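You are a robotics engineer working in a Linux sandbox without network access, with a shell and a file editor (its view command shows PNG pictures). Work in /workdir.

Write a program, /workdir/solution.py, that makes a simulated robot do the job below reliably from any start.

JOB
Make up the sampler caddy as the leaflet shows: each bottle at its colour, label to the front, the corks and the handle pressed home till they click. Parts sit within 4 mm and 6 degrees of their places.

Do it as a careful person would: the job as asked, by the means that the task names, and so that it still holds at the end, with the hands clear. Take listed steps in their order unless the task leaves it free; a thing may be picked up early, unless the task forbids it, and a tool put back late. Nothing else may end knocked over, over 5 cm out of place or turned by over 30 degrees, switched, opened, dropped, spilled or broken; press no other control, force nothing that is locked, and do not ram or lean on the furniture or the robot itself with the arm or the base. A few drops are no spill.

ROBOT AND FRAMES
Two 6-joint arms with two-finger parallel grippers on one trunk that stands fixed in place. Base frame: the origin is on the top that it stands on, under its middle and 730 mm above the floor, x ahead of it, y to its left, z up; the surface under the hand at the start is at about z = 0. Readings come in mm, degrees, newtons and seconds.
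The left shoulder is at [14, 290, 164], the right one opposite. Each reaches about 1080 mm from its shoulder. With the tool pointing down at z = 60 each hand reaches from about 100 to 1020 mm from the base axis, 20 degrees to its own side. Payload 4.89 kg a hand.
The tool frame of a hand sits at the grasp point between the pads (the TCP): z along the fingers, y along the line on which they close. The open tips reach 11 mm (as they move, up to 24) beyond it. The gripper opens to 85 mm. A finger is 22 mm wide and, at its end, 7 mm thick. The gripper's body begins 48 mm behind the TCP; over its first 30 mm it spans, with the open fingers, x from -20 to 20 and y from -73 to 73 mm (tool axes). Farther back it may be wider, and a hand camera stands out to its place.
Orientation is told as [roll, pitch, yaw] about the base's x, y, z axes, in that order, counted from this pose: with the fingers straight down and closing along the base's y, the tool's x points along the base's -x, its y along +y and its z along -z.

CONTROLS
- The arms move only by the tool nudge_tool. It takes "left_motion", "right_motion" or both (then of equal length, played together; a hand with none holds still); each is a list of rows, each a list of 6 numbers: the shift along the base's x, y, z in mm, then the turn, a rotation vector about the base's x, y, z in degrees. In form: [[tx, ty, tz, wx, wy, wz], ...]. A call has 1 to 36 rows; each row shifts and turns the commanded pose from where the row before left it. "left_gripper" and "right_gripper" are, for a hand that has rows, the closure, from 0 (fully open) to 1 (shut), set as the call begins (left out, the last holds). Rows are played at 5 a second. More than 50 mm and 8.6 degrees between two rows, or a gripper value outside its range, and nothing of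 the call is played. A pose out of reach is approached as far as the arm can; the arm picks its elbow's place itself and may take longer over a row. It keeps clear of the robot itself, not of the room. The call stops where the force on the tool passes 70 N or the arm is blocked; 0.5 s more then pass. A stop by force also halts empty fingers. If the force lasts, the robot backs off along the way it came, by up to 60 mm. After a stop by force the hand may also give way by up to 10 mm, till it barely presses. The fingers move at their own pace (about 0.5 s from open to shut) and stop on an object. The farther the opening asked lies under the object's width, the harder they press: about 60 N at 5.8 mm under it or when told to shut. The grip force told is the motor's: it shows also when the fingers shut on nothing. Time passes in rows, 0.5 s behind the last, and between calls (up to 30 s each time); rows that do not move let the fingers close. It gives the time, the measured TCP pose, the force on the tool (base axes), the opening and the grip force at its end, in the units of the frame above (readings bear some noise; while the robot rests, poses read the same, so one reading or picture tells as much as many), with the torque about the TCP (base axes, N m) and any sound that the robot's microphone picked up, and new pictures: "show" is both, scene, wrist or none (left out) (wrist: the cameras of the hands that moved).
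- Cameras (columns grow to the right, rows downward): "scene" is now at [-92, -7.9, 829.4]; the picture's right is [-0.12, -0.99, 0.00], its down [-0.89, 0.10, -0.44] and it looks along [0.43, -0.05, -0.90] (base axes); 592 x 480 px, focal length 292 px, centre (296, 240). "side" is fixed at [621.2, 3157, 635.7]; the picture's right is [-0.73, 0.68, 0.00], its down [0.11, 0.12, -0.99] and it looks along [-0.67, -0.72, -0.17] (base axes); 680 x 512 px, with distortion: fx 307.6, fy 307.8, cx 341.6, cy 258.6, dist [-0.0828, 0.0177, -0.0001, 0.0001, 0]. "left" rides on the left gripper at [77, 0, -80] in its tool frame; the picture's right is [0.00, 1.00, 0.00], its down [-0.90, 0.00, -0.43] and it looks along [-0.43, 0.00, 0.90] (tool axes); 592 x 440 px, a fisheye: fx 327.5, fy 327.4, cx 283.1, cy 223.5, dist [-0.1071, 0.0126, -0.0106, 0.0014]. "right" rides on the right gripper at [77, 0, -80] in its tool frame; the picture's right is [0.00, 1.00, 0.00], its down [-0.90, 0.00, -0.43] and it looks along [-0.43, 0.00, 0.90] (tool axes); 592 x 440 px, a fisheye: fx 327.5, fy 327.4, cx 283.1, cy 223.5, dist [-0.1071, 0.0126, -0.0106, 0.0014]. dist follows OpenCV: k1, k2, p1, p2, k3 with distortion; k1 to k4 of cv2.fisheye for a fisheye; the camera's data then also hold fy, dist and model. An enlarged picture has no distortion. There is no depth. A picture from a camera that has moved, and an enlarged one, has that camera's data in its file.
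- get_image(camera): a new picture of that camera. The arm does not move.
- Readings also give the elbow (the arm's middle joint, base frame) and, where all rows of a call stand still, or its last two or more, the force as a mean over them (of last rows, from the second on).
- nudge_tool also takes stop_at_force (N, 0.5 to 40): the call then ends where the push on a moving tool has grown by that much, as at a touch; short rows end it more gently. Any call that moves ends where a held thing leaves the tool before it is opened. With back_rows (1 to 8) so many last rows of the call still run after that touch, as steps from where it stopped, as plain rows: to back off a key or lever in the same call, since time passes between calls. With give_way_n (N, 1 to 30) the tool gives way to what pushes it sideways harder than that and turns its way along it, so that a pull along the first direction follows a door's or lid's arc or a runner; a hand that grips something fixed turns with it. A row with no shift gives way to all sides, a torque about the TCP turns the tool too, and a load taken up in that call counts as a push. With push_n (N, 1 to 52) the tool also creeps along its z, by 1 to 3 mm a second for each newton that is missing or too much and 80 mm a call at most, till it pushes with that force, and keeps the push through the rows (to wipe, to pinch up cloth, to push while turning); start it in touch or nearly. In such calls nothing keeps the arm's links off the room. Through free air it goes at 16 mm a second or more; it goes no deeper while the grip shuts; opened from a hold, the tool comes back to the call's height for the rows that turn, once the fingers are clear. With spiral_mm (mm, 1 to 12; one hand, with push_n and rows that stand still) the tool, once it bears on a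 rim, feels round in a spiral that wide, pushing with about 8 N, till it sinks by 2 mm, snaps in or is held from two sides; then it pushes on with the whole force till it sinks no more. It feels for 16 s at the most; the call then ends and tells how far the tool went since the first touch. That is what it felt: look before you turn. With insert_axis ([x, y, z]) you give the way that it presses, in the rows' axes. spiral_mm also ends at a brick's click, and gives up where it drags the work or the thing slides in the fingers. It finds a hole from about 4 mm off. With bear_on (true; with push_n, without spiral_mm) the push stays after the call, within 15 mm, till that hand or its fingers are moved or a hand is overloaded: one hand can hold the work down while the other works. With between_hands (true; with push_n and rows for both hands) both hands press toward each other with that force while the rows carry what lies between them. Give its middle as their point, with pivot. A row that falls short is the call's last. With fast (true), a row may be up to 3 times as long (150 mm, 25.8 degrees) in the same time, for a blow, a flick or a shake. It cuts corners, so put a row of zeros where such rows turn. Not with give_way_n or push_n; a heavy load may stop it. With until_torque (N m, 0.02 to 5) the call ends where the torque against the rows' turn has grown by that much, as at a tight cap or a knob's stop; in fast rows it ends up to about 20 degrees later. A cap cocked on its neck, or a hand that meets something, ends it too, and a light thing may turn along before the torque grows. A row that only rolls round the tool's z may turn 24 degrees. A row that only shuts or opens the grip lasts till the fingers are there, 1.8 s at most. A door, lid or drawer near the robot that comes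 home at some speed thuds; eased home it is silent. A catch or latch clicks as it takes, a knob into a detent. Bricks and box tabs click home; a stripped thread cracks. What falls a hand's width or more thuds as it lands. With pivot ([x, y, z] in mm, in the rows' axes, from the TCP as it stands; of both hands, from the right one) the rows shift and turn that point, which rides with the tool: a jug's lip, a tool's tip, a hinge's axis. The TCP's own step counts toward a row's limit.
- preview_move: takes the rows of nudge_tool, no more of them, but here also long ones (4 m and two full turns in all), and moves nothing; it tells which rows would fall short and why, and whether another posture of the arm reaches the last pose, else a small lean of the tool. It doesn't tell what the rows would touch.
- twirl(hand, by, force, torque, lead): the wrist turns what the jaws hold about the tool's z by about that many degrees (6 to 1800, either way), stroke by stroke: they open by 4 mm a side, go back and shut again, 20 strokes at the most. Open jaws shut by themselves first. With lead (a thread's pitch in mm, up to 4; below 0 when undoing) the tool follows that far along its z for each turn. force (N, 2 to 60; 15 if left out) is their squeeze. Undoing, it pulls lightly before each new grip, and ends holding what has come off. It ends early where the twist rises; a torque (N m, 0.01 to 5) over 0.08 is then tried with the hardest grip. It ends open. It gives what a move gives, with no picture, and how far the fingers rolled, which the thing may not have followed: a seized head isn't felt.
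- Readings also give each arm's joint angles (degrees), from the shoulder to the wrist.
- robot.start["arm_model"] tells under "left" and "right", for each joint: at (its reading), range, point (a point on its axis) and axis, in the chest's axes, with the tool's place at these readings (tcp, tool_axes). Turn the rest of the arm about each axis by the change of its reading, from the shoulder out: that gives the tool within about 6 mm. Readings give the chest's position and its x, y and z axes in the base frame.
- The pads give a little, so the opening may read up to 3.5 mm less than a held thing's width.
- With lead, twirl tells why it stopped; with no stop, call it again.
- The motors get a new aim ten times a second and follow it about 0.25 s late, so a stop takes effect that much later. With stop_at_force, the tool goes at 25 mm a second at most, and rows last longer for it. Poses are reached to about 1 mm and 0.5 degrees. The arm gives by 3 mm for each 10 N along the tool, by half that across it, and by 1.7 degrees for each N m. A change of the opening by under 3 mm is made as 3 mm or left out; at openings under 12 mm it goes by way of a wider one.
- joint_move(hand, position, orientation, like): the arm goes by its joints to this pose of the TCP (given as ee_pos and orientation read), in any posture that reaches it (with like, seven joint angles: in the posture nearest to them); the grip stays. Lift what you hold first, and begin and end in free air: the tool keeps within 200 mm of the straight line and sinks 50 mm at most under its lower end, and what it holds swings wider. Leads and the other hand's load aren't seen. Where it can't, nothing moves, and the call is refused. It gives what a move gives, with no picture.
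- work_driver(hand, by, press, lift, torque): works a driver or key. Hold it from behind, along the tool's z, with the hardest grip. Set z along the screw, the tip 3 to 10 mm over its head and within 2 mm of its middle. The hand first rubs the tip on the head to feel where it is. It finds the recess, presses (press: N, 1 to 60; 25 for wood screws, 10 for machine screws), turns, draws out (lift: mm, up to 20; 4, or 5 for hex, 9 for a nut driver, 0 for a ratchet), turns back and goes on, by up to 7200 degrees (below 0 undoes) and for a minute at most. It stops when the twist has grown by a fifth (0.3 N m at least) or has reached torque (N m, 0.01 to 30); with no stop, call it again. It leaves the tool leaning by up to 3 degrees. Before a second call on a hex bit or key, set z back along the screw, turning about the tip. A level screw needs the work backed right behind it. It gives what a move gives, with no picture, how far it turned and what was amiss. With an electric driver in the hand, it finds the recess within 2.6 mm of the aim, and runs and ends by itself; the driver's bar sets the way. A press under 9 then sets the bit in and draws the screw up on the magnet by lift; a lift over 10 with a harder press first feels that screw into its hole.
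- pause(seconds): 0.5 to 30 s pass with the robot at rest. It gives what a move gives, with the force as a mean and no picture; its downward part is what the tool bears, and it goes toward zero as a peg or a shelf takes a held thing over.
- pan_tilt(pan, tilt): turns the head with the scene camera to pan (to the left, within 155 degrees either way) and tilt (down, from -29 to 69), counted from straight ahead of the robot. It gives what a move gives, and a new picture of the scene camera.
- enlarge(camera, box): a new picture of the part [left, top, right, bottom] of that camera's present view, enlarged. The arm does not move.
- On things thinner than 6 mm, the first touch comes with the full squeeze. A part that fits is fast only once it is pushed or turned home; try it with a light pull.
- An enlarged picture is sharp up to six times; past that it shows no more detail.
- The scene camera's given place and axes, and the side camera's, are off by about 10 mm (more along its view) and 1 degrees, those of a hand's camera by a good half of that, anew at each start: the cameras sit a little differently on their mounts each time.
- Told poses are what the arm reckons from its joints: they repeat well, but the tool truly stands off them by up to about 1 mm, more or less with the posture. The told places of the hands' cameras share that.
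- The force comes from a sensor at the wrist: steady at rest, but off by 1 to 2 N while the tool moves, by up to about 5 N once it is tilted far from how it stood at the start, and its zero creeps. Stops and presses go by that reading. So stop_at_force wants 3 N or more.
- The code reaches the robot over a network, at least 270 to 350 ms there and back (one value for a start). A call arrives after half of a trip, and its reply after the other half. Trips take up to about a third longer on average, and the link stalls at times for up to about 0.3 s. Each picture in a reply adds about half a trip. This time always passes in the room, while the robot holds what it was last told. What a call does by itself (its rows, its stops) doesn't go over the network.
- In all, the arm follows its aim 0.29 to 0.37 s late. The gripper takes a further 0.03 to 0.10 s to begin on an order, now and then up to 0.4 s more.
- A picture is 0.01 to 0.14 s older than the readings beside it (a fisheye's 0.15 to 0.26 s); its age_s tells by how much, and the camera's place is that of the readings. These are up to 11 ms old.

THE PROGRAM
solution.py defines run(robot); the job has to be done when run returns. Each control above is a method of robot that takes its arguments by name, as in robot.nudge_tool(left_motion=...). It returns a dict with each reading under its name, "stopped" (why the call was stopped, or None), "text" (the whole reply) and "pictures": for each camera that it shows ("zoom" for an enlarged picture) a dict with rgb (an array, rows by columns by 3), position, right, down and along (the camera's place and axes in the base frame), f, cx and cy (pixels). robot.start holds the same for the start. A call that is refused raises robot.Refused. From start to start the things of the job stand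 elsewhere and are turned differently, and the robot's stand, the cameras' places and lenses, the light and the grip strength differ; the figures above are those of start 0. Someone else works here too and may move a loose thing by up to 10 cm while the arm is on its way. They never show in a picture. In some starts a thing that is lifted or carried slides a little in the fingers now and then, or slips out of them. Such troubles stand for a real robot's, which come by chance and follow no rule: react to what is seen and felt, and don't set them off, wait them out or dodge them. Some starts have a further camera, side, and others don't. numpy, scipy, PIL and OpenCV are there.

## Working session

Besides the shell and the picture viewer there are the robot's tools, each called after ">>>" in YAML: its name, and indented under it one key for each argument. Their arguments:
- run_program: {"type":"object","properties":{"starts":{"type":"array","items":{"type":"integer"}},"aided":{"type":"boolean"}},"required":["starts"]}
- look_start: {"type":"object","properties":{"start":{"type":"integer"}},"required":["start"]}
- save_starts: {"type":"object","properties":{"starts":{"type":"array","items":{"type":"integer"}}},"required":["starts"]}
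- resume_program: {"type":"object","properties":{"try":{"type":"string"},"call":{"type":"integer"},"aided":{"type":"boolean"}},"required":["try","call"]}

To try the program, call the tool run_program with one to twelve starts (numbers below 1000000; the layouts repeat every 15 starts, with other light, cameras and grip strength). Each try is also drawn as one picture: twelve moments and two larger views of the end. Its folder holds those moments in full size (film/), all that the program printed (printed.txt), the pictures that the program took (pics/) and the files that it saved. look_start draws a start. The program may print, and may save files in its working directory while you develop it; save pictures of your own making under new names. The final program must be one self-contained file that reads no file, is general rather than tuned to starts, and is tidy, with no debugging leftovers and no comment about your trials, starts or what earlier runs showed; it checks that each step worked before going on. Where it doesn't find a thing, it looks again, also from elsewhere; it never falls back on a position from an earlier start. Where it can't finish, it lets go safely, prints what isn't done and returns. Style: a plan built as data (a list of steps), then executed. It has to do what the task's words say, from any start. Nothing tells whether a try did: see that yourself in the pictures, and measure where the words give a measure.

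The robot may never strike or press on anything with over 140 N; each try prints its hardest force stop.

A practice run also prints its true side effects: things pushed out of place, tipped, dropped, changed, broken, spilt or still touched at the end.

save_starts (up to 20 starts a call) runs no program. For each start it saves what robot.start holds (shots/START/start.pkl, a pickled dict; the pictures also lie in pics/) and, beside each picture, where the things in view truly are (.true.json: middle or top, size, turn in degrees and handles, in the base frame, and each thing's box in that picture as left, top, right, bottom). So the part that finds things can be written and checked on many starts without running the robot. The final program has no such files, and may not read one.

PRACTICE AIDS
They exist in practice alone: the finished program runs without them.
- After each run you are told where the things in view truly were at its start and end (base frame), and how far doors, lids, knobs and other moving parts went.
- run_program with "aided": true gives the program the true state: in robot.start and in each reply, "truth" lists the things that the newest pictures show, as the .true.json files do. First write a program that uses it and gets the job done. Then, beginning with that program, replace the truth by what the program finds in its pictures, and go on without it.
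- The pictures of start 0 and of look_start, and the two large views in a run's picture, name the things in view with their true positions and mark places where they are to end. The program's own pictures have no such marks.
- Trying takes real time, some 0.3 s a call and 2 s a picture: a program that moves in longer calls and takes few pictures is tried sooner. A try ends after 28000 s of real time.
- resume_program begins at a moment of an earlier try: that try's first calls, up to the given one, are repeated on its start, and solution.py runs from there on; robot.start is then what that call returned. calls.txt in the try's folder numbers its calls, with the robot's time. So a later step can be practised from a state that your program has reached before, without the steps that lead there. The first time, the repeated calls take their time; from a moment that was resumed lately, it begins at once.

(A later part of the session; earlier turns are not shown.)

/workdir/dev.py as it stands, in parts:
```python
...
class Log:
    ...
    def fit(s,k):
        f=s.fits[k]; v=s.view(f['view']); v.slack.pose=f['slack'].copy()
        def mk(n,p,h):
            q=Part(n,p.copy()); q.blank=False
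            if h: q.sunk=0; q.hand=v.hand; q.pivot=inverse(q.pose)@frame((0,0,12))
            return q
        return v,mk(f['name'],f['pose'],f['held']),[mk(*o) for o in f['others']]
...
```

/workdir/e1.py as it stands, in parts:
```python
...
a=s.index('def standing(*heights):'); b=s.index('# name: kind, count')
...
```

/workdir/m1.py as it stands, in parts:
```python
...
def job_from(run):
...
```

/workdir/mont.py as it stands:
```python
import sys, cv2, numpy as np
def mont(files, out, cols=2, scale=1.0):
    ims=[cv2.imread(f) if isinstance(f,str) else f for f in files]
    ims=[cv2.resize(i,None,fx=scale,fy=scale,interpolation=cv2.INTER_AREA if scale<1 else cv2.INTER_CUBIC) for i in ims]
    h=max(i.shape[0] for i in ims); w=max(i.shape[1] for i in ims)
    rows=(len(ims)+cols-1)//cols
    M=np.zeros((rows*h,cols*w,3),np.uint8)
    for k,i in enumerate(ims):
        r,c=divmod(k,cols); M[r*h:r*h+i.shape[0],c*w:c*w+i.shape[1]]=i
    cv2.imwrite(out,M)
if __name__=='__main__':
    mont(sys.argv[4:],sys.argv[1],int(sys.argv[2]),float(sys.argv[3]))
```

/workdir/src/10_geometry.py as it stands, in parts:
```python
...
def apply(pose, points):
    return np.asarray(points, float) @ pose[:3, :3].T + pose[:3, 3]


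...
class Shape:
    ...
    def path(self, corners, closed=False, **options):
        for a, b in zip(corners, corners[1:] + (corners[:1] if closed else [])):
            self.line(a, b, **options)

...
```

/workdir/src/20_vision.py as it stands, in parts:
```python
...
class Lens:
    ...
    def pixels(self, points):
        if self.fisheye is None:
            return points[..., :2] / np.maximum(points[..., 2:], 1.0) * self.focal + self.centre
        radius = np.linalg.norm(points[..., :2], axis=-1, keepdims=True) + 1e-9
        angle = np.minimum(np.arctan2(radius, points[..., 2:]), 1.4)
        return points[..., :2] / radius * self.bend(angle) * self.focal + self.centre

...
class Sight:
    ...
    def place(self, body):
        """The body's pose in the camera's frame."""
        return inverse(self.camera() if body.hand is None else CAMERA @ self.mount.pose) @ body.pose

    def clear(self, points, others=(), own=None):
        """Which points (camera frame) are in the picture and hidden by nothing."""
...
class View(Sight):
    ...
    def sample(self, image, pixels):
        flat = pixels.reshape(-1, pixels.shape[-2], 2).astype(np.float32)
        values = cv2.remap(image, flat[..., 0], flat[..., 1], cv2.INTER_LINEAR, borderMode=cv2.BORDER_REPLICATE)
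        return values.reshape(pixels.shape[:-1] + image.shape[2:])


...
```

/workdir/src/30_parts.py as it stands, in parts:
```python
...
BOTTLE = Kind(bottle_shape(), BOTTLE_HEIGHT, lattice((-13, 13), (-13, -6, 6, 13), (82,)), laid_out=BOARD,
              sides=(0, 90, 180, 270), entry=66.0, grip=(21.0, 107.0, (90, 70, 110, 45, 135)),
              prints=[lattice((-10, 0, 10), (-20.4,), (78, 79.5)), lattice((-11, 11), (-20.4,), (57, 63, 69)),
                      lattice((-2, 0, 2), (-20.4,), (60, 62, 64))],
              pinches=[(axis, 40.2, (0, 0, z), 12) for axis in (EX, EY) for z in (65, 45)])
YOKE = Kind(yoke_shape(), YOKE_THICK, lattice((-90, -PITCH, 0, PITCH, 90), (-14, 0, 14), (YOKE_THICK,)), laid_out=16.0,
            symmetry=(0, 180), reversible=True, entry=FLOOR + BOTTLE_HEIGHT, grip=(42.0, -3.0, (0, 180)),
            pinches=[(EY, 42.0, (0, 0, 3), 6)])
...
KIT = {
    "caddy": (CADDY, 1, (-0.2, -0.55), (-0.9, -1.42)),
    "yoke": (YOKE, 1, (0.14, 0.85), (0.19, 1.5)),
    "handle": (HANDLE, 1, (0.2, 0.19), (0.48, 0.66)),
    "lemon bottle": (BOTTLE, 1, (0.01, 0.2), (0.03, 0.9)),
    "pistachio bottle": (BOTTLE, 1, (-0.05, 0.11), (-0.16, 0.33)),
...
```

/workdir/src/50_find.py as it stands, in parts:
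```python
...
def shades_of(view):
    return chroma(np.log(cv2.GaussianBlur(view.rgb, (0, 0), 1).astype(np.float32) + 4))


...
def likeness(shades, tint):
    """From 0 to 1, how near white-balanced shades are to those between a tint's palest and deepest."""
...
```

>>> run_program:
  starts: [99,100,101,102,103,104,105,106,107,111]
  aided: false

```text
start 99: the program ran to its end; ended at 755 s after 321 calls; force stops 0; side effects: none; picture: runs/021_start99/film.png
truly, at the start (base frame, mm): sampler caddy middle [324.0, -29.0, 56.0], turned -179.0 degrees; caddy divider middle [301.0, -268.0, 37.0], turned -82.0 degrees; caddy divider middle [309.0, -328.0, 37.0], turned -82.0 degrees; caddy divider middle [318.0, -387.0, 37.0], turned -82.0 degrees; lemon sampler bottle middle [294.0, 222.0, 76.0], turned -72.0 degrees; melon sampler bottle middle [254.0, 359.0, 76.0], turned -80.0 degrees; pistachio sampler bottle middle [296.0, 159.0, 76.0], turned 157.0 degrees; aniseed sampler bottle middle [274.0, 291.0, 76.0], turned -76.0 degrees; neck yoke middle [391.0, -316.0, 19.0], turned -82.0 degrees; wood topped cork middle [193.0, 194.0, 23.0], turned -74.0 degrees; wood topped cork middle [155.0, 325.0, 23.0], turned -74.0 degrees; wood topped cork middle [212.0, 129.0, 23.0], turned -74.0 degrees; wood topped cork middle [174.0, 260.0, 23.0], turned -74.0 degrees; caddy handle middle [473.0, -305.0, 61.0], turned -82.0 degrees; sampler leaflet middle [573.0, 6.0, 133.0], turned -76.0 degrees; lemon print tea towel middle [468.0, 382.0, 18.0], its own corners [[554.0, 420.0, 1.0], [408.0, 483.0, 1.0], [440.0, 232.0, 1.0], [607.0, 398.0, 1.0]], 31% lying open
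truly, at the end (base frame, mm): sampler caddy middle [324.0, -28.0, 56.0], turned -180.0 degrees; caddy divider middle [324.0, -28.0, 37.0], turned 0.0 degrees; lemon sampler bottle middle [395.0, -28.0, 76.0], turned 179.0 degrees; melon sampler bottle middle [348.0, -29.0, 76.0], turned -180.0 degrees; pistachio sampler bottle middle [302.0, -29.0, 76.0], turned -180.0 degrees; aniseed sampler bottle middle [254.0, -28.0, 76.0], turned -180.0 degrees; neck yoke middle [325.0, -28.0, 115.0], turned 0.0 degrees; wood topped cork middle [348.0, -29.0, 143.0], turned -57.0 degrees; wood topped cork middle [302.0, -29.0, 143.0], turned -5.0 degrees; wood topped cork middle [254.0, -28.0, 143.0], turned -76.0 degrees; wood topped cork middle [395.0, -28.0, 143.0], turned -23.0 degrees; caddy handle middle [324.0, -28.0, 151.0], turned 0.0 degrees
The caddy is made up.

start 100: the program ran to its end; ended at 730 s after 316 calls; force stops 0; side effects: none; picture: runs/021_start100/film.png
truly, at the start (base frame, mm): sampler caddy middle [369.0, -74.0, 56.0], turned -166.0 degrees; caddy divider middle [306.0, -310.0, 37.0], turned -85.0 degrees; caddy divider middle [312.0, -369.0, 37.0], turned -85.0 degrees; caddy divider middle [317.0, -429.0, 37.0], turned -85.0 degrees; lemon sampler bottle middle [332.0, 170.0, 76.0], turned -95.0 degrees; melon sampler bottle middle [350.0, 311.0, 76.0], turned -103.0 degrees; pistachio sampler bottle middle [323.0, 99.0, 76.0], turned -91.0 degrees; aniseed sampler bottle middle [341.0, 240.0, 76.0], turned -99.0 degrees; neck yoke middle [395.0, -362.0, 19.0], turned -85.0 degrees; wood topped cork middle [228.0, 185.0, 23.0], turned -97.0 degrees; wood topped cork middle [246.0, 320.0, 23.0], turned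 -97.0 degrees; wood topped cork middle [220.0, 117.0, 23.0], turned -97.0 degrees; wood topped cork middle [237.0, 252.0, 23.0], turned -97.0 degrees; caddy handle middle [476.0, -354.0, 61.0], turned -85.0 degrees; sampler leaflet middle [616.0, -89.0, 133.0], turned -81.0 degrees; lemon print tea towel middle [545.0, 339.0, 18.0], its own corners [[635.0, 366.0, 1.0], [497.0, 446.0, 1.0], [500.0, 194.0, 1.0], [685.0, 339.0, 1.0]], 31% lying open
truly, at the end (base frame, mm): sampler caddy middle [369.0, -75.0, 56.0], turned -167.0 degrees; lemon sampler bottle middle [438.0, -58.0, 76.0], turned -167.0 degrees; melon sampler bottle middle [392.0, -70.0, 76.0], turned -167.0 degrees; pistachio sampler bottle middle [346.0, -81.0, 76.0], turned -167.0 degrees; aniseed sampler bottle middle [301.0, -92.0, 76.0], turned -167.0 degrees; neck yoke middle [369.0, -75.0, 115.0], turned 13.0 degrees; wood topped cork middle [438.0, -58.0, 143.0], turned -100.0 degrees; wood topped cork middle [392.0, -70.0, 143.0], turned -55.0 degrees; wood topped cork middle [301.0, -92.0, 143.0], turned -106.0 degrees; wood topped cork middle [346.0, -81.0, 143.0], turned -64.0 degrees; caddy handle middle [369.0, -75.0, 151.0], turned -167.0 degrees
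The caddy is made up.

start 101: the program ran to its end; ended at 718 s after 314 calls; force stops 0; side effects: none; picture: runs/021_start101/film.png
truly, at the start (base frame, mm): sampler caddy middle [353.0, -17.0, 56.0], turned -85.0 degrees; caddy divider middle [286.0, -234.0, 37.0], turned -82.0 degrees; caddy divider middle [294.0, -293.0, 37.0], turned -82.0 degrees; caddy divider middle [302.0, -353.0, 37.0], turned -82.0 degrees; lemon sampler bottle middle [310.0, 268.0, 76.0], turned -8.0 degrees; melon sampler bottle middle [307.0, 411.0, 76.0], turned -89.0 degrees; pistachio sampler bottle middle [315.0, 196.0, 76.0], turned 0.0 degrees; aniseed sampler bottle middle [316.0, 340.0, 76.0], turned -85.0 degrees; neck yoke middle [376.0, -282.0, 19.0], turned -82.0 degrees; wood topped cork middle [220.0, 258.0, 23.0], turned -83.0 degrees; wood topped cork middle [203.0, 393.0, 23.0], turned -83.0 degrees; wood topped cork middle [228.0, 190.0, 23.0], turned -83.0 degrees; wood topped cork middle [212.0, 325.0, 23.0], turned -83.0 degrees; caddy handle middle [457.0, -271.0, 61.0], turned -82.0 degrees; lemon print tea towel middle [503.0, 406.0, 18.0], its own corners [[592.0, 436.0, 1.0], [452.0, 511.0, 1.0], [463.0, 259.0, 1.0], [643.0, 411.0, 1.0]], 31% lying open; sampler leaflet middle [565.0, 46.0, 133.0], turned -84.0 degrees
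truly, at the end (base frame, mm): sampler caddy middle [353.0, -16.0, 56.0], turned -85.0 degrees; caddy divider middle [349.0, 32.0, 37.0], turned -85.0 degrees; lemon sampler bottle middle [348.0, 54.0, 76.0], turned -85.0 degrees; melon sampler bottle middle [352.0, 8.0, 76.0], turned -85.0 degrees; pistachio sampler bottle middle [355.0, -39.0, 76.0], turned -85.0 degrees; aniseed sampler bottle middle [359.0, -86.0, 76.0], turned -85.0 degrees; neck yoke middle [353.0, -16.0, 115.0], turned -85.0 degrees; wood topped cork middle [352.0, 8.0, 143.0], turned -116.0 degrees; wood topped cork middle [355.0, -39.0, 143.0], turned -149.0 degrees; wood topped cork middle [348.0, 54.0, 143.0], turned -91.0 degrees; wood topped cork middle [359.0, -86.0, 143.0], turned -124.0 degrees; caddy handle middle [353.0, -16.0, 151.0], turned -85.0 degrees
The caddy is made up.

start 102: the program ran to its end; ended at 775 s after 324 calls; force stops 0; side effects: none; picture: runs/021_start102/film.png
truly, at the start (base frame, mm): sampler caddy middle [345.0, -12.0, 56.0], turned -6.0 degrees; caddy divider middle [292.0, -206.0, 37.0], turned -77.0 degrees; caddy divider middle [305.0, -265.0, 37.0], turned -77.0 degrees; caddy divider middle [318.0, -323.0, 37.0], turned -77.0 degrees; lemon sampler bottle middle [303.0, 291.0, 76.0], turned -82.0 degrees; melon sampler bottle middle [288.0, 433.0, 76.0], turned -90.0 degrees; pistachio sampler bottle middle [310.0, 220.0, 76.0], turned -78.0 degrees; aniseed sampler bottle middle [295.0, 362.0, 76.0], turned -86.0 degrees; neck yoke middle [386.0, -247.0, 19.0], turned -77.0 degrees; wood topped cork middle [198.0, 282.0, 23.0], turned -84.0 degrees; wood topped cork middle [184.0, 417.0, 23.0], turned -84.0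 degrees; wood topped cork middle [205.0, 215.0, 23.0], turned -84.0 degrees; wood topped cork middle [191.0, 350.0, 23.0], turned -84.0 degrees; caddy handle middle [466.0, -229.0, 61.0], turned -77.0 degrees; folded blue t-shirt middle [162.0, 826.0, 52.0], turned -80.0 degrees; folded blue t-shirt middle [164.0, 821.0, 31.0], turned -78.0 degrees
truly, at the end (base frame, mm): sampler caddy middle [345.0, -12.0, 56.0], turned -6.0 degrees; melon sampler bottle middle [322.0, -9.0, 76.0], turned -6.0 degrees; pistachio sampler bottle middle [369.0, -15.0, 76.0], turned -5.0 degrees; aniseed sampler bottle middle [415.0, -18.0, 76.0], turned -5.0 degrees; neck yoke middle [346.0, -11.0, 115.0], turned -6.0 degrees; wood topped cork middle [275.0, -5.0, 143.0], turned -52.0 degrees; wood topped cork middle [415.0, -18.0, 143.0], turned -68.0 degrees; wood topped cork middle [322.0, -9.0, 143.0], turned -64.0 degrees; wood topped cork middle [369.0, -15.0, 143.0], turned -21.0 degrees; caddy handle middle [345.0, -12.0, 151.0], turned -6.0 degrees
The caddy is made up.

start 103: the program ran to its end; ended at 743 s after 321 calls; force stops 0; side effects: none; picture: runs/021_start103/film.png
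truly, at the start (base frame, mm): sampler caddy middle [341.0, -61.0, 56.0], turned -163.0 degrees; caddy divider middle [302.0, -207.0, 37.0], turned -83.0 degrees; caddy divider middle [310.0, -266.0, 37.0], turned -83.0 degrees; caddy divider middle [317.0, -326.0, 37.0], turned -83.0 degrees; lemon sampler bottle middle [318.0, 294.0, 76.0], turned -80.0 degrees; melon sampler bottle middle [298.0, 435.0, 76.0], turned -88.0 degrees; pistachio sampler bottle middle [328.0, 223.0, 76.0], turned -76.0 degrees; aniseed sampler bottle middle [308.0, 365.0, 76.0], turned -84.0 degrees; neck yoke middle [392.0, -256.0, 19.0], turned -83.0 degrees; wood topped cork middle [214.0, 281.0, 23.0], turned -82.0 degrees; wood topped cork middle [194.0, 415.0, 23.0], turned -82.0 degrees; wood topped cork middle [223.0, 213.0, 23.0], turned -82.0 degrees; wood topped cork middle [204.0, 348.0, 23.0], turned -82.0 degrees; caddy handle middle [473.0, -246.0, 61.0], turned -83.0 degrees; lemon print tea towel middle [519.0, 449.0, 18.0], its own corners [[607.0, 480.0, 1.0], [467.0, 555.0, 1.0], [478.0, 303.0, 1.0], [658.0, 455.0, 1.0]], 31% lying open; sampler leaflet middle [602.0, 28.0, 133.0], turned -83.0 degrees
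truly, at the end (base frame, mm): sampler caddy middle [342.0, -61.0, 56.0], turned -163.0 degrees; caddy divider middle [298.0, -75.0, 37.0], turned 17.0 degrees; lemon sampler bottle middle [409.0, -41.0, 76.0], turned -163.0 degrees; melon sampler bottle middle [364.0, -54.0, 76.0], turned -163.0 degrees; pistachio sampler bottle middle [320.0, -69.0, 76.0], turned -163.0 degrees; aniseed sampler bottle middle [275.0, -83.0, 76.0], turned -163.0 degrees; neck yoke middle [342.0, -61.0, 115.0], turned -163.0 degrees; wood topped cork middle [364.0, -54.0, 143.0], turned -178.0 degrees; wood topped cork middle [320.0, -69.0, 143.0], turned 152.0 degrees; wood topped cork middle [409.0, -41.0, 143.0], turned -127.0 degrees; wood topped cork middle [275.0, -83.0, 143.0], turned 148.0 degrees; caddy handle middle [342.0, -61.0, 151.0], turned -163.0 degrees
The caddy is made up.

start 104: the program ran to its end; ended at 841 s after 378 calls; force stops 0; side effects: none; picture: runs/021_start104/film.png
truly, at the start (base frame, mm): sampler caddy middle [334.0, -88.0, 56.0], turned -165.0 degrees; caddy divider middle [233.0, -281.0, 37.0], turned -92.0 degrees; caddy divider middle [231.0, -341.0, 37.0], turned -92.0 degrees; caddy divider middle [229.0, -401.0, 37.0], turned -92.0 degrees; lemon sampler bottle middle [337.0, 198.0, 76.0], turned -93.0 degrees; melon sampler bottle middle [350.0, 340.0, 76.0], turned -101.0 degrees; pistachio sampler bottle middle [330.0, 108.0, 76.0], turned -117.0 degrees; aniseed sampler bottle middle [343.0, 269.0, 76.0], turned -97.0 degrees; neck yoke middle [314.0, -344.0, 19.0], turned -92.0 degrees; wood topped cork middle [232.0, 209.0, 23.0], turned -95.0 degrees; wood topped cork middle [245.0, 345.0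, 23.0], turned -95.0 degrees; wood topped cork middle [226.0, 142.0, 23.0], turned -95.0 degrees; wood topped cork middle [239.0, 277.0, 23.0], turned -95.0 degrees; caddy handle middle [396.0, -347.0, 61.0], turned -92.0 degrees; sampler leaflet middle [579.0, -63.0, 133.0], turned -94.0 degrees; lemon print tea towel middle [543.0, 328.0, 18.0], its own corners [[635.0, 346.0, 1.0], [507.0, 440.0, 1.0], [482.0, 189.0, 1.0], [682.0, 313.0, 1.0]], 31% lying open
truly, at the end (base frame, mm): sampler caddy middle [335.0, -87.0, 56.0], turned -165.0 degrees; lemon sampler bottle middle [403.0, -70.0, 76.0], turned -165.0 degrees; melon sampler bottle middle [358.0, -82.0, 76.0], turned -165.0 degrees; pistachio sampler bottle middle [312.0, -94.0, 76.0], turned -166.0 degrees; aniseed sampler bottle middle [268.0, -106.0, 76.0], turned -165.0 degrees; neck yoke middle [335.0, -87.0, 115.0], turned -165.0 degrees; wood topped cork middle [403.0, -70.0, 143.0], turned -103.0 degrees; wood topped cork middle [358.0, -82.0, 143.0], turned -59.0 degrees; wood topped cork middle [312.0, -94.0, 143.0], turned -116.0 degrees; wood topped cork middle [268.0, -106.0, 143.0], turned 141.0 degrees; caddy handle middle [335.0, -87.0, 151.0], turned -165.0 degrees
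find caddy: the caddy does not look the same from all sides
fit the divider at 0 mm: the left hand did not get through: stopped in row 6 (left hand): the held thing left the tool; the commanded pose is now the measured one
The caddy is made up.

start 105: the program ran to its end; ended at 777 s after 337 calls; force stops 0; side effects: none; picture: runs/021_start105/film.png
truly, at the start (base frame, mm): sampler caddy middle [359.0, -108.0, 56.0], turned -66.0 degrees; caddy divider middle [246.0, -324.0, 37.0], turned -93.0 degrees; caddy divider middle [243.0, -384.0, 37.0], turned -93.0 degrees; caddy divider middle [240.0, -444.0, 37.0], turned -93.0 degrees; lemon sampler bottle middle [350.0, 147.0, 76.0], turned -91.0 degrees; melon sampler bottle middle [357.0, 289.0, 76.0], turned -99.0 degrees; pistachio sampler bottle middle [346.0, 75.0, 76.0], turned -87.0 degrees; aniseed sampler bottle middle [353.0, 218.0, 76.0], turned -95.0 degrees; neck yoke middle [326.0, -388.0, 19.0], turned -93.0 degrees; wood topped cork middle [245.0, 154.0, 23.0], turned -93.0 degrees; wood topped cork middle [252.0, 290.0, 23.0], turned -93.0 degrees; wood topped cork middle [241.0, 86.0, 23.0], turned -93.0 degrees; wood topped cork middle [248.0, 222.0, 23.0], turned -93.0 degrees; caddy handle middle [408.0, -392.0, 61.0], turned -93.0 degrees; sampler leaflet middle [581.0, -79.0, 133.0], turned -92.0 degrees; lemon print tea towel middle [573.0, 284.0, 18.0], its own corners [[666.0, 299.0, 1.0], [541.0, 397.0, 1.0], [508.0, 147.0, 1.0], [712.0, 265.0, 1.0]], 31% lying open
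truly, at the end (base frame, mm): sampler caddy middle [360.0, -108.0, 56.0], turned -67.0 degrees; caddy divider middle [342.0, -65.0, 37.0], turned -67.0 degrees; lemon sampler bottle middle [333.0, -43.0, 76.0], turned -67.0 degrees; melon sampler bottle middle [351.0, -87.0, 76.0], turned -67.0 degrees; pistachio sampler bottle middle [369.0, -131.0, 76.0], turned -67.0 degrees; aniseed sampler bottle middle [389.0, -173.0, 76.0], turned -67.0 degrees; neck yoke middle [360.0, -109.0, 115.0], turned -67.0 degrees; wood topped cork middle [351.0, -87.0, 143.0], turned -112.0 degrees; wood topped cork middle [333.0, -43.0, 143.0], turned -134.0 degrees; wood topped cork middle [389.0, -173.0, 143.0], turned -91.0 degrees; wood topped cork middle [369.0, -131.0, 143.0], turned -119.0 degrees; caddy handle middle [360.0, -108.0, 151.0], turned -67.0 degrees
fit the yoke at 0 mm: the yoke is not seen in its seat
The caddy is made up.

start 106: the program ran to its end; ended at 689 s after 310 calls; force stops 0; side effects: none; picture: runs/021_start106/film.png
truly, at the start (base frame, mm): sampler caddy middle [375.0, -27.0, 56.0], turned -50.0 degrees; caddy divider middle [290.0, -236.0, 37.0], turned -87.0 degrees; caddy divider middle [293.0, -296.0, 37.0], turned -87.0 degrees; caddy divider middle [296.0, -356.0, 37.0], turned -87.0 degrees; lemon sampler bottle middle [344.0, 241.0, 76.0], turned -92.0 degrees; melon sampler bottle middle [366.0, 391.0, 76.0], turned -15.0 degrees; pistachio sampler bottle middle [339.0, 170.0, 76.0], turned -88.0 degrees; aniseed sampler bottle middle [349.0, 312.0, 76.0], turned -96.0 degrees; neck yoke middle [375.0, -292.0, 19.0], turned -87.0 degrees; wood topped cork middle [239.0, 249.0, 23.0], turned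 -94.0 degrees; wood topped cork middle [248.0, 385.0, 23.0], turned -94.0 degrees; wood topped cork middle [235.0, 181.0, 23.0], turned -94.0 degrees; wood topped cork middle [244.0, 317.0, 23.0], turned -94.0 degrees; caddy handle middle [457.0, -288.0, 61.0], turned -87.0 degrees; sampler leaflet middle [616.0, -32.0, 133.0], turned -88.0 degrees; lemon print tea towel middle [554.0, 402.0, 18.0], its own corners [[645.0, 426.0, 1.0], [511.0, 511.0, 1.0], [503.0, 259.0, 1.0], [694.0, 397.0, 1.0]], 31% lying open
truly, at the end (base frame, mm): sampler caddy middle [375.0, -28.0, 56.0], turned -50.0 degrees; lemon sampler bottle middle [330.0, 26.0, 76.0], turned -50.0 degrees; melon sampler bottle middle [359.0, -10.0, 76.0], turned -50.0 degrees; pistachio sampler bottle middle [391.0, -46.0, 76.0], turned -50.0 degrees; aniseed sampler bottle middle [421.0, -82.0, 76.0], turned -50.0 degrees; neck yoke middle [375.0, -28.0, 115.0], turned -50.0 degrees; wood topped cork middle [330.0, 26.0, 143.0], turned -115.0 degrees; wood topped cork middle [359.0, -10.0, 143.0], turned -154.0 degrees; wood topped cork middle [391.0, -46.0, 143.0], turned -104.0 degrees; wood topped cork middle [421.0, -82.0, 143.0], turned -128.0 degrees; caddy handle middle [375.0, -28.0, 151.0], turned -50.0 degrees
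The caddy is made up.

start 107: the program ran to its end; ended at 828 s after 352 calls; force stops 0; side effects: none; picture: runs/021_start107/film.png
truly, at the start (base frame, mm): sampler caddy middle [320.0, -89.0, 56.0], turned 58.0 degrees; caddy divider middle [236.0, -319.0, 37.0], turned -96.0 degrees; caddy divider middle [230.0, -379.0, 37.0], turned -96.0 degrees; caddy divider middle [224.0, -439.0, 37.0], turned -96.0 degrees; lemon sampler bottle middle [380.0, 190.0, 76.0], turned -83.0 degrees; melon sampler bottle middle [369.0, 332.0, 76.0], turned -91.0 degrees; pistachio sampler bottle middle [401.0, 102.0, 76.0], turned 38.0 degrees; aniseed sampler bottle middle [386.0, 251.0, 76.0], turned 92.0 degrees; neck yoke middle [313.0, -388.0, 19.0], turned -96.0 degrees; wood topped cork middle [275.0, 183.0, 23.0], turned -85.0 degrees; wood topped cork middle [264.0, 319.0, 23.0], turned -85.0 degrees; wood topped cork middle [281.0, 115.0, 23.0], turned -85.0 degrees; wood topped cork middle [270.0, 251.0, 23.0], turned -85.0 degrees; caddy handle middle [394.0, -396.0, 61.0], turned -96.0 degrees; sampler leaflet middle [582.0, -133.0, 133.0], turned -95.0 degrees; lemon print tea towel middle [581.0, 290.0, 18.0], its own corners [[674.0, 301.0, 1.0], [552.0, 404.0, 1.0], [511.0, 154.0, 1.0], [718.0, 266.0, 1.0]], 31% lying open
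truly, at the end (base frame, mm): sampler caddy middle [319.0, -90.0, 56.0], turned 57.0 degrees; lemon sampler bottle middle [282.0, -149.0, 76.0], turned 58.0 degrees; melon sampler bottle middle [308.0, -109.0, 76.0], turned 58.0 degrees; pistachio sampler bottle middle [332.0, -70.0, 76.0], turned 58.0 degrees; aniseed sampler bottle middle [356.0, -31.0, 76.0], turned 59.0 degrees; neck yoke middle [319.0, -90.0, 115.0], turned -123.0 degrees; wood topped cork middle [308.0, -109.0, 143.0], turned -105.0 degrees; wood topped cork middle [332.0, -70.0, 143.0], turned -146.0 degrees; wood topped cork middle [356.0, -31.0, 143.0], turned -92.0 degrees; wood topped cork middle [282.0, -149.0, 143.0], turned -124.0 degrees; caddy handle middle [319.0, -90.0, 151.0], turned -122.0 degrees
The caddy is made up.

start 111: the program ran to its end; ended at 788 s after 339 calls; force stops 0; side effects: none; picture: runs/021_start111/film.png
truly, at the start (base frame, mm): sampler caddy middle [287.0, -57.0, 56.0], turned 135.0 degrees; caddy divider middle [237.0, -312.0, 37.0], turned -75.0 degrees; caddy divider middle [252.0, -370.0, 37.0], turned -75.0 degrees; caddy divider middle [267.0, -428.0, 37.0], turned -75.0 degrees; lemon sampler bottle middle [191.0, 169.0, 76.0], turned -73.0 degrees; melon sampler bottle middle [169.0, 322.0, 76.0], turned 106.0 degrees; pistachio sampler bottle middle [224.0, 110.0, 76.0], turned -73.0 degrees; aniseed sampler bottle middle [172.0, 238.0, 76.0], turned -77.0 degrees; neck yoke middle [332.0, -349.0, 19.0], turned -75.0 degrees; wood topped cork middle [89.0, 144.0, 23.0], turned -75.0 degrees; wood topped cork middle [54.0, 276.0, 23.0], turned -75.0 degrees; wood topped cork middle [106.0, 78.0, 23.0],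 turned -75.0 degrees; wood topped cork middle [71.0, 210.0, 23.0], turned -75.0 degrees; caddy handle middle [412.0, -329.0, 61.0], turned -75.0 degrees; lemon print tea towel middle [364.0, 353.0, 18.0], its own corners [[448.0, 395.0, 1.0], [299.0, 451.0, 1.0], [344.0, 203.0, 1.0], [502.0, 377.0, 1.0]], 31% lying open; sampler leaflet middle [513.0, -60.0, 133.0], turned -71.0 degrees
truly, at the end (base frame, mm): sampler caddy middle [289.0, -57.0, 56.0], turned 134.0 degrees; lemon sampler bottle middle [339.0, -107.0, 76.0], turned 134.0 degrees; melon sampler bottle middle [305.0, -74.0, 76.0], turned 134.0 degrees; pistachio sampler bottle middle [272.0, -41.0, 76.0], turned 134.0 degrees; aniseed sampler bottle middle [239.0, -6.0, 76.0], turned 133.0 degrees; neck yoke middle [290.0, -57.0, 115.0], turned -46.0 degrees; wood topped cork middle [339.0, -107.0, 143.0], turned -82.0 degrees; wood topped cork middle [239.0, -6.0, 143.0], turned -29.0 degrees; wood topped cork middle [305.0, -74.0, 143.0], turned -76.0 degrees; wood topped cork middle [272.0, -41.0, 143.0], turned -39.0 degrees; caddy handle middle [289.0, -57.0, 151.0], turned -46.0 degrees
The caddy is made up.
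```

```bash
cd /workdir; ls runs/021_start104/pics | head -30 | tr '\n' ' '; ls runs/021_start105/pics | grep png | wc -l; grep -c . runs/021_start105/calls.txt; python3 - <<'EOF'
import glob,cv2
from mont import mont
f=sorted(glob.glob('runs/021_start104/pics/*.png')); print(f[:16])
g=sorted(glob.glob('runs/021_start105/pics/*.png')); print([x.split('/')[-1] for x in g[44:66]])
EOF
```

```text
000_left.json 000_left.png 000_right.json 000_right.png 000_scene.json 000_scene.png 000_side.json 000_side.png 006_left.json 006_left.png 010_left.json 010_left.png 014_left.json 014_left.png 018_left.json 018_left.png 021_left.json 021_left.png 025_left.json 025_left.png 029_left.json 029_left.png 033_zoom.json 033_zoom.png 037_zoom.json 037_zoom.png 041_zoom.json 041_zoom.png 045_zoom.json 045_zoom.png 82
337
['runs/021_start104/pics/000_left.png', 'runs/021_start104/pics/000_right.png', 'runs/021_start104/pics/000_scene.png', 'runs/021_start104/pics/000_side.png', 'runs/021_start104/pics/006_left.png', 'runs/021_start104/pics/010_left.png', 'runs/021_start104/pics/014_left.png', 'runs/021_start104/pics/018_left.png', 'runs/021_start104/pics/021_left.png', 'runs/021_start104/pics/025_left.png', 'runs/021_start104/pics/029_left.png', 'runs/021_start104/pics/033_zoom.png', 'runs/021_start104/pics/037_zoom.png', 'runs/021_start104/pics/041_zoom.png', 'runs/021_start104/pics/045_zoom.png', 'runs/021_start104/pics/049_left.png']
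['195_zoom.png', '201_zoom.png', '204_zoom.png', '212_zoom.png', '217_zoom.png', '222_left.png', '225_left.png', '231_zoom.png', '235_left.png', '238_left.png', '243_left.png', '246_left.png', '249_left.png', '253_zoom.png', '256_zoom.png', '259_zoom.png', '264_zoom.png', '269_zoom.png', '272_zoom.png', '278_zoom.png', '287_zoom.png', '293_zoom.png']
```

```bash
cd /workdir && python3 - <<'EOF'
import glob,cv2
from mont import mont
f=sorted(glob.glob('runs/021_start104/pics/*_zoom.png'))[:8]
g=['runs/021_start105/pics/'+n for n in ('217_zoom.png','231_zoom.png','253_zoom.png')]+[sorted(glob.glob('runs/021_start106/pics/*.png'))[51]]
mont([cv2.resize(cv2.imread(x),(592,592)) for x in f+g],'tmp/a.png',4,0.55)
EOF
```

```text
(no output)
```

View /workdir/tmp/a.png

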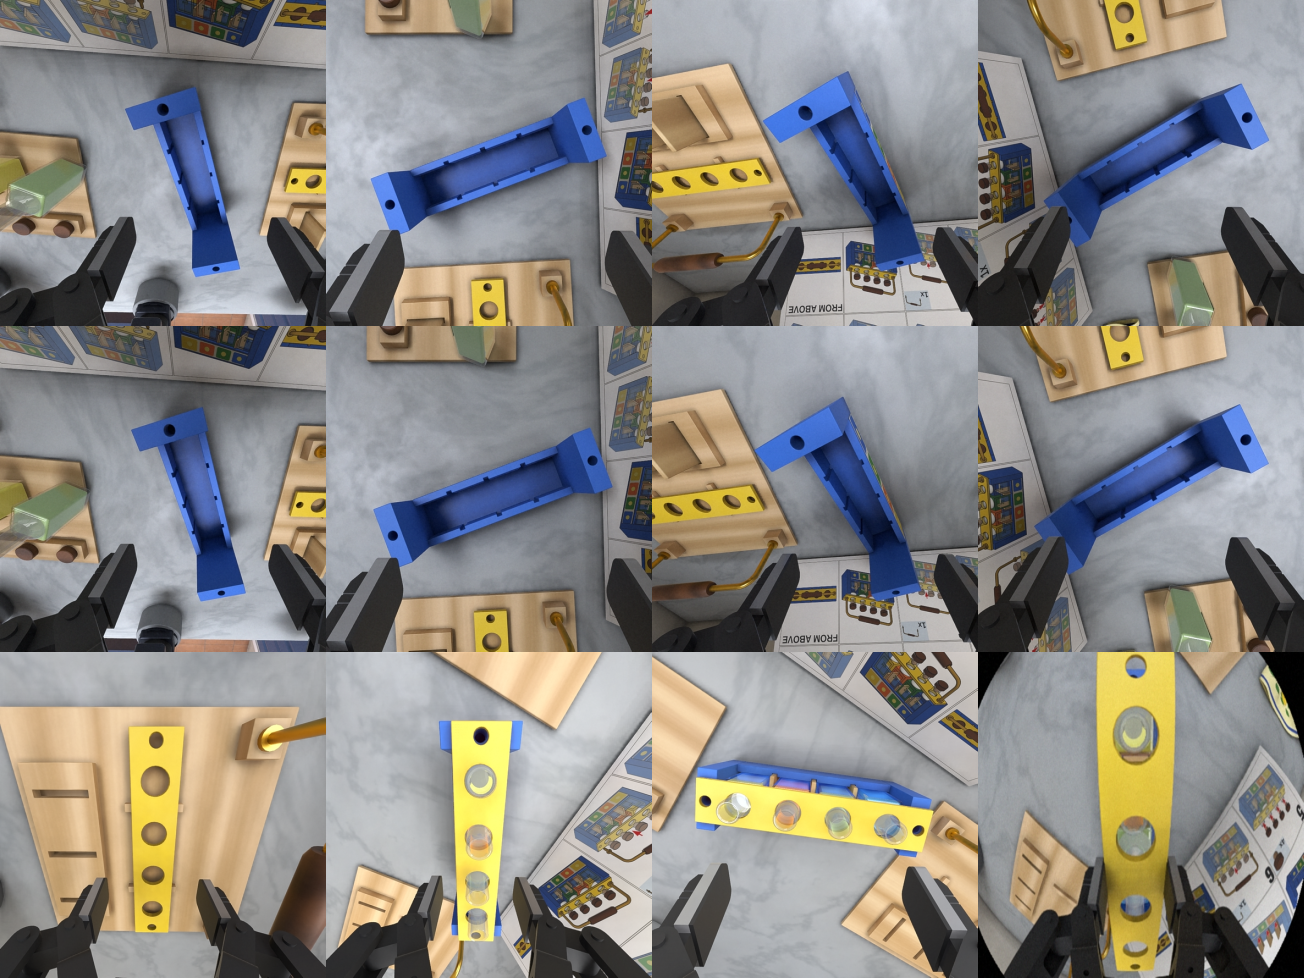

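>>> save_starts:
  starts: [104,105]

```text
shots/104: start.pkl, pics/000_scene.true.json, pics/000_right.true.json, pics/000_left.true.json, pics/000_side.true.json
shots/105: start.pkl, pics/000_scene.true.json, pics/000_right.true.json, pics/000_left.true.json, pics/000_side.true.json
```

```bash
cd /workdir && cat runs/021_start104/pics/033_zoom.json | tr -d ' \n' | cut -c1-500; echo; for d in runs/01[68]_* runs/020_*; do echo $d $(grep -o ' tint [0-9.]*' $d/full.txt | awk '{printf "%s ", $2}'); done
```

```text
{"position":[442.9,-91.7,267.9],"right":[-0.0002,-1.0,0.0038],"down":[-0.9018,0.0019,0.4323],"along":[-0.4323,-0.0034,-0.9018],"f":314.4,"cx":350.1,"cy":314.4,"age_s":0.182}

runs/016_start16 0.98 0.98 0.97 0.75 0.54 0.79 0.75 0.76 0.99 0.96 0.99 0.99 0.99
runs/016_start18 0.99 1.00 1.00 0.99 0.74 0.71 0.95 0.62 0.96 1.00 1.00 0.99 0.99
runs/016_start23 0.99 0.99 1.00 0.60 0.73 0.48 0.85 0.48 0.98 1.00 0.99 1.00 0.96
runs/016_start29 1.00 1.00 1.00 0.79 0.77 0.61 0.83 0.71 1.00 1.00 0.99 0.96 0.99
runs/016_start57 0.89 0.98 1.00 0.57 0.47 0.75 0.89 0.37 1.00 0.99 0.98 1.00 0.93
runs/016_start58 1.00 1.00 0.98 0.98 0.72 0.64 0.91 0.77 0.78 1.00 1.00 1.00 1.00
runs/016_start62 0.99 0.98 0.99 0.35 0.06 0.55 0.45 0.74 1.00 0.82 1.00 1.00
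runs/016_start64 0.97 0.99 0.95 0.57 0.31 0.66 0.68 0.75 1.00 0.99 1.00 1.00 0.99
runs/016_start66 1.00 0.99 1.00 0.96 0.90 0.56 0.63 0.80 1.00 1.00 1.00 1.00 1.00
runs/016_start67 1.00 1.00 0.98 0.52 0.48 0.62 0.76 0.52 1.00 0.99 1.00 1.00 1.00
runs/018_start70 0.99 0.98 1.00 0.75 0.51 0.70 0.77 0.55 1.00 1.00 0.99 1.00 0.97
runs/018_start71 0.99 0.99 1.00 0.62 0.63 0.85 0.87 0.86 1.00 0.84 1.00 1.00 1.00
runs/018_start72 0.95 1.00 1.00 0.65
runs/018_start73 1.00 0.99 1.00 0.77
runs/018_start74 1.00 1.00 1.00 0.84 0.56 0.68 0.83 0.87 1.00 0.99 1.00 1.00 0.99
runs/018_start75 1.00 1.00 1.00 0.49 0.23 0.66 0.76 0.78 1.00 1.00 0.99 0.99 0.98
runs/018_start76 1.00 1.00 1.00 0.78 0.23 0.49 0.49 0.85 0.96 1.00 1.00 1.00 0.99
runs/018_start77 1.00 0.99 1.00 0.74 0.31 0.70 0.33 0.88 1.00 1.00 0.98 1.00 0.98
runs/018_start78 0.98 0.96 0.99 0.79 0.79 0.59 0.87 0.93 1.00 0.89 1.00 1.00 0.99
runs/018_start80 0.98 0.99 0.99 0.61 0.46 0.48 0.73 0.73 0.96 0.92 0.98 1.00 0.99
runs/018_start81 1.00 0.99 1.00 0.63 0.86 0.42 0.65 0.86 1.00 0.99 1.00 1.00 1.00
runs/018_start84 1.00 0.99 1.00 0.53 0.67 0.72 0.95 0.80 0.99 1.00 1.00 1.00
runs/020_start72 1.00 1.00 1.00 0.66 0.67 0.63 0.72 0.77 0.97 0.99 0.98 0.96 0.99
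runs/020_start73 1.00 0.99 1.00 0.73 0.36 0.57 0.75 0.69 0.99 0.99 1.00 1.00 0.98
runs/020_start84 0.99 0.98 1.00 0.66 0.70 0.38 0.91 0.84 0.99 0.99 0.99 1.00 0.98
runs/020_start90 0.74 0.99 1.00 0.54 0.22 0.66 0.81 0.35 0.99 1.00 1.00 1.00 0.94
runs/020_start91 0.97 0.99 0.99 0.83 0.66 0.62 0.70 0.86 0.99 1.00 1.00 0.99 0.97
runs/020_start92 1.00 1.00 1.00 0.38 0.31 0.82 0.45 0.72 1.00 1.00 1.00 0.72 0.98
runs/020_start93 0.98 0.97 0.99 0.73 0.51 0.43 0.76 0.86 1.00 1.00 0.84 1.00 1.00
runs/020_start94 1.00 1.00 1.00 0.48 0.13 0.50 0.76 0.20 1.00 1.00 1.00 0.76 0.99
runs/020_start95 0.99 1.00 0.99 0.68 0.52 0.48 0.63 0.65 1.00 0.99 1.00 1.00 0.99
runs/020_start96 1.00 0.99 1.00 0.86 0.71 0.33 0.74 0.80 1.00 1.00 0.91 1.00 1.00
runs/020_start97 0.95 1.00 1.00 0.64 0.64 0.78 0.76 0.85 0.99 0.99 1.00 1.00 0.95
runs/020_start98 1.00 1.00 0.85 0.48 0.63 0.69 0.86 0.41 1.00 1.00 1.00 1.00 0.96
```

```bash
cd /workdir && cat plot.py; cat > n2.py <<'EOF'
from m1 import *
rows=[]
for d in sorted(glob.glob('runs/01[68]_*')+glob.glob('runs/020_*')):
    j=job_from(os.path.basename(d)); L=j.L
    for k,f in enumerate(L.fits):
        if f['tag']!='track': continue
        v,c,o=L.fit(k)
        if L.log['views'][f['view']]['hand']!='left' or any(p.hand is not None for p in o): continue
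        for p in o:
            if np.linalg.norm(p.pose[:2,3]-c.pose[:2,3])<80 and p.kind in (BOTTLE,YOKE):
                cores=apply(v.place(p),p.kind.cores); cores=cores[v.clear(cores,o+[c],p)]
                if len(cores):
                    px=v.lens.pixels(cores); sh=v.sample(shades_of(v),px)-j.white; rgb=v.sample(cv2.GaussianBlur(v.rgb,(0,0),1),px)
                    rows+=[(p.name,d,f['view'],*s,*r,*j.white) for s,r in zip(sh,rgb)]
pickle.dump(rows,open('tmp/n2.pkl','wb'))
for n in ('yoke','melon bottle','lemon bottle','pistachio bottle','aniseed bottle'):
    A=np.array([r[3:] for r in rows if r[0]==n],float); m=A[:,2:5].max(1); print(n,KIT[n][2:])
    for lo,hi in ((0,120),(120,170),(170,210),(210,230),(230,240),(240,246),(246,251),(251,256)):
        s=A[(m>=lo)&(m<hi)]
        if len(s)>3: print('   ',lo,len(s),'rg',np.percentile(s[:,0],[10,50,90]),'yb',np.percentile(s[:,1],[10,50,90]),'like %.2f'%likeness(s[:,:2],KIT[n][2:]).mean())
EOF
python3 n2.py
```

```text
import numpy as np, cv2
COL=dict(all=(170,170,170),caddy=(200,40,0),divider=(120,170,210),yoke=(0,200,220),cork=(20,20,90),handle=(200,0,200))
COL.update({'lemon bottle':(0,130,130),'melon bottle':(0,110,255),'pistachio bottle':(0,170,0),'aniseed bottle':(255,200,0)})
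def scatter(sets,xr,yr,size=800):
    im=np.full((size,size,3),255,np.uint8); f=lambda x,y:(int((x-xr[0])/(xr[1]-xr[0])*size),int((yr[1]-y)/(yr[1]-yr[0])*size))
    for x in np.arange(np.ceil(xr[0]*4)/4,xr[1],.25): cv2.line(im,f(x,yr[0]),f(x,yr[1]),(230,230,230)); cv2.putText(im,'%g'%x,(f(x,0)[0],size-4),0,.4,(0,0,0))
    for y in np.arange(np.ceil(yr[0]*4)/4,yr[1],.25): cv2.line(im,f(xr[0],y),f(xr[1],y),(230,230,230)); cv2.putText(im,'%g'%y,(2,f(0,y)[1]),0,.4,(0,0,0))
    for k,(n,(X,Y)) in enumerate(sets.items()):
        c=COL.get(n,(0,0,0))
        for x,y in zip(X,Y): cv2.circle(im,f(x,y),1,c,-1)
        cv2.putText(im,n,(50,20+16*k),0,.5,c,2)
    return im
yoke ((0.14, 0.85), (0.19, 1.5))
    0 51 rg [0.1  0.2  0.26] yb [0.29 0.93 1.28] like 0.35
    120 363 rg [0.13 0.18 0.21] yb [0.5  1.03 1.18] like 0.68
    170 510 rg [0.15 0.17 0.18] yb [0.79 1.05 1.2 ] like 0.89
    210 340 rg [0.12 0.16 0.17] yb [0.7  1.01 1.2 ] like 0.86
    230 153 rg [0.11 0.15 0.17] yb [0.77 1.04 1.2 ] like 0.88
    240 100 rg [0.1  0.14 0.17] yb [0.76 1.   1.15] like 0.85
    246 72 rg [0.1  0.14 0.16] yb [0.89 1.01 1.15] like 0.90
    251 282 rg [0.03 0.09 0.14] yb [0.71 0.94 1.11] like 0.46
melon bottle ((0.22, 0.32), (0.5, 0.98))
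    0 33 rg [0.15 0.22 0.27] yb [0.2  0.27 0.37] like 0.53
    120 233 rg [0.13 0.21 0.36] yb [0.15 0.29 0.59] like 0.51
    170 242 rg [0.11 0.21 0.36] yb [0.14 0.29 0.65] like 0.56
    210 100 rg [0.11 0.24 0.43] yb [0.13 0.38 0.95] like 0.52
    230 45 rg [0.11 0.27 0.4 ] yb [0.13 0.45 0.85] like 0.59
    240 24 rg [0.06 0.26 0.42] yb [0.07 0.43 1.04] like 0.40
    246 23 rg [0.05 0.22 0.37] yb [0.16 0.42 0.79] like 0.45
    251 44 rg [-0.04  0.06  0.3 ] yb [0.01 0.08 0.71] like 0.16
lemon bottle ((0.01, 0.2), (0.03, 0.9))
    0 94 rg [-0.01  0.02  0.07] yb [0.06 0.24 0.44] like 0.47
    120 476 rg [-0.01  0.02  0.08] yb [0.1  0.24 0.55] like 0.53
    170 323 rg [-0.    0.02  0.08] yb [0.08 0.29 0.63] like 0.51
    210 58 rg [-0.01  0.02  0.05] yb [0.09 0.34 0.62] like 0.62
    230 21 rg [-0.01  0.02  0.03] yb [0.06 0.18 0.61] like 0.57
    240 10 rg [-0.01  0.01  0.02] yb [0.01 0.23 0.36] like 0.54
    246 9 rg [-0.01  0.01  0.03] yb [0.04 0.33 0.6 ] like 0.64
    251 19 rg [-0.05  0.01  0.04] yb [-0.02  0.04  0.24] like 0.12
pistachio bottle ((-0.05, 0.11), (-0.16, 0.33))
    0 59 rg [-0.09 -0.06 -0.02] yb [0.07 0.16 0.23] like 0.51
    120 205 rg [-0.1  -0.06 -0.02] yb [0.08 0.15 0.25] like 0.64
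    170 178 rg [-0.11 -0.06 -0.02] yb [0.06 0.13 0.27] like 0.67
    210 52 rg [-0.11 -0.09 -0.03] yb [0.07 0.17 0.27] like 0.83
    230 8 rg [-0.1  -0.07 -0.05] yb [0.09 0.18 0.23] like 0.87
aniseed bottle ((-0.12, -0.12), (-0.65, -0.58))
    0 20 rg [-0.28 -0.17 -0.1 ] yb [-0.33 -0.2  -0.09] like 0.63
    120 94 rg [-0.41 -0.18 -0.12] yb [-0.44 -0.21 -0.1 ] like 0.75
    170 90 rg [-0.41 -0.2  -0.1 ] yb [-0.41 -0.26 -0.12] like 0.77
    210 23 rg [-0.43 -0.27 -0.11] yb [-0.4  -0.3  -0.11] like 0.85
    230 8 rg [-0.52 -0.44 -0.34] yb [-0.48 -0.4  -0.3 ] like 1.00
    240 4 rg [-0.44 -0.43 -0.37] yb [-0.42 -0.36 -0.33] like 1.00
    246 7 rg [-0.43 -0.4  -0.07] yb [-0.4  -0.33 -0.04] like 0.73
    251 10 rg [-0.06 -0.03 -0.01] yb [-0.06 -0.02  0.03] like 0.01
```

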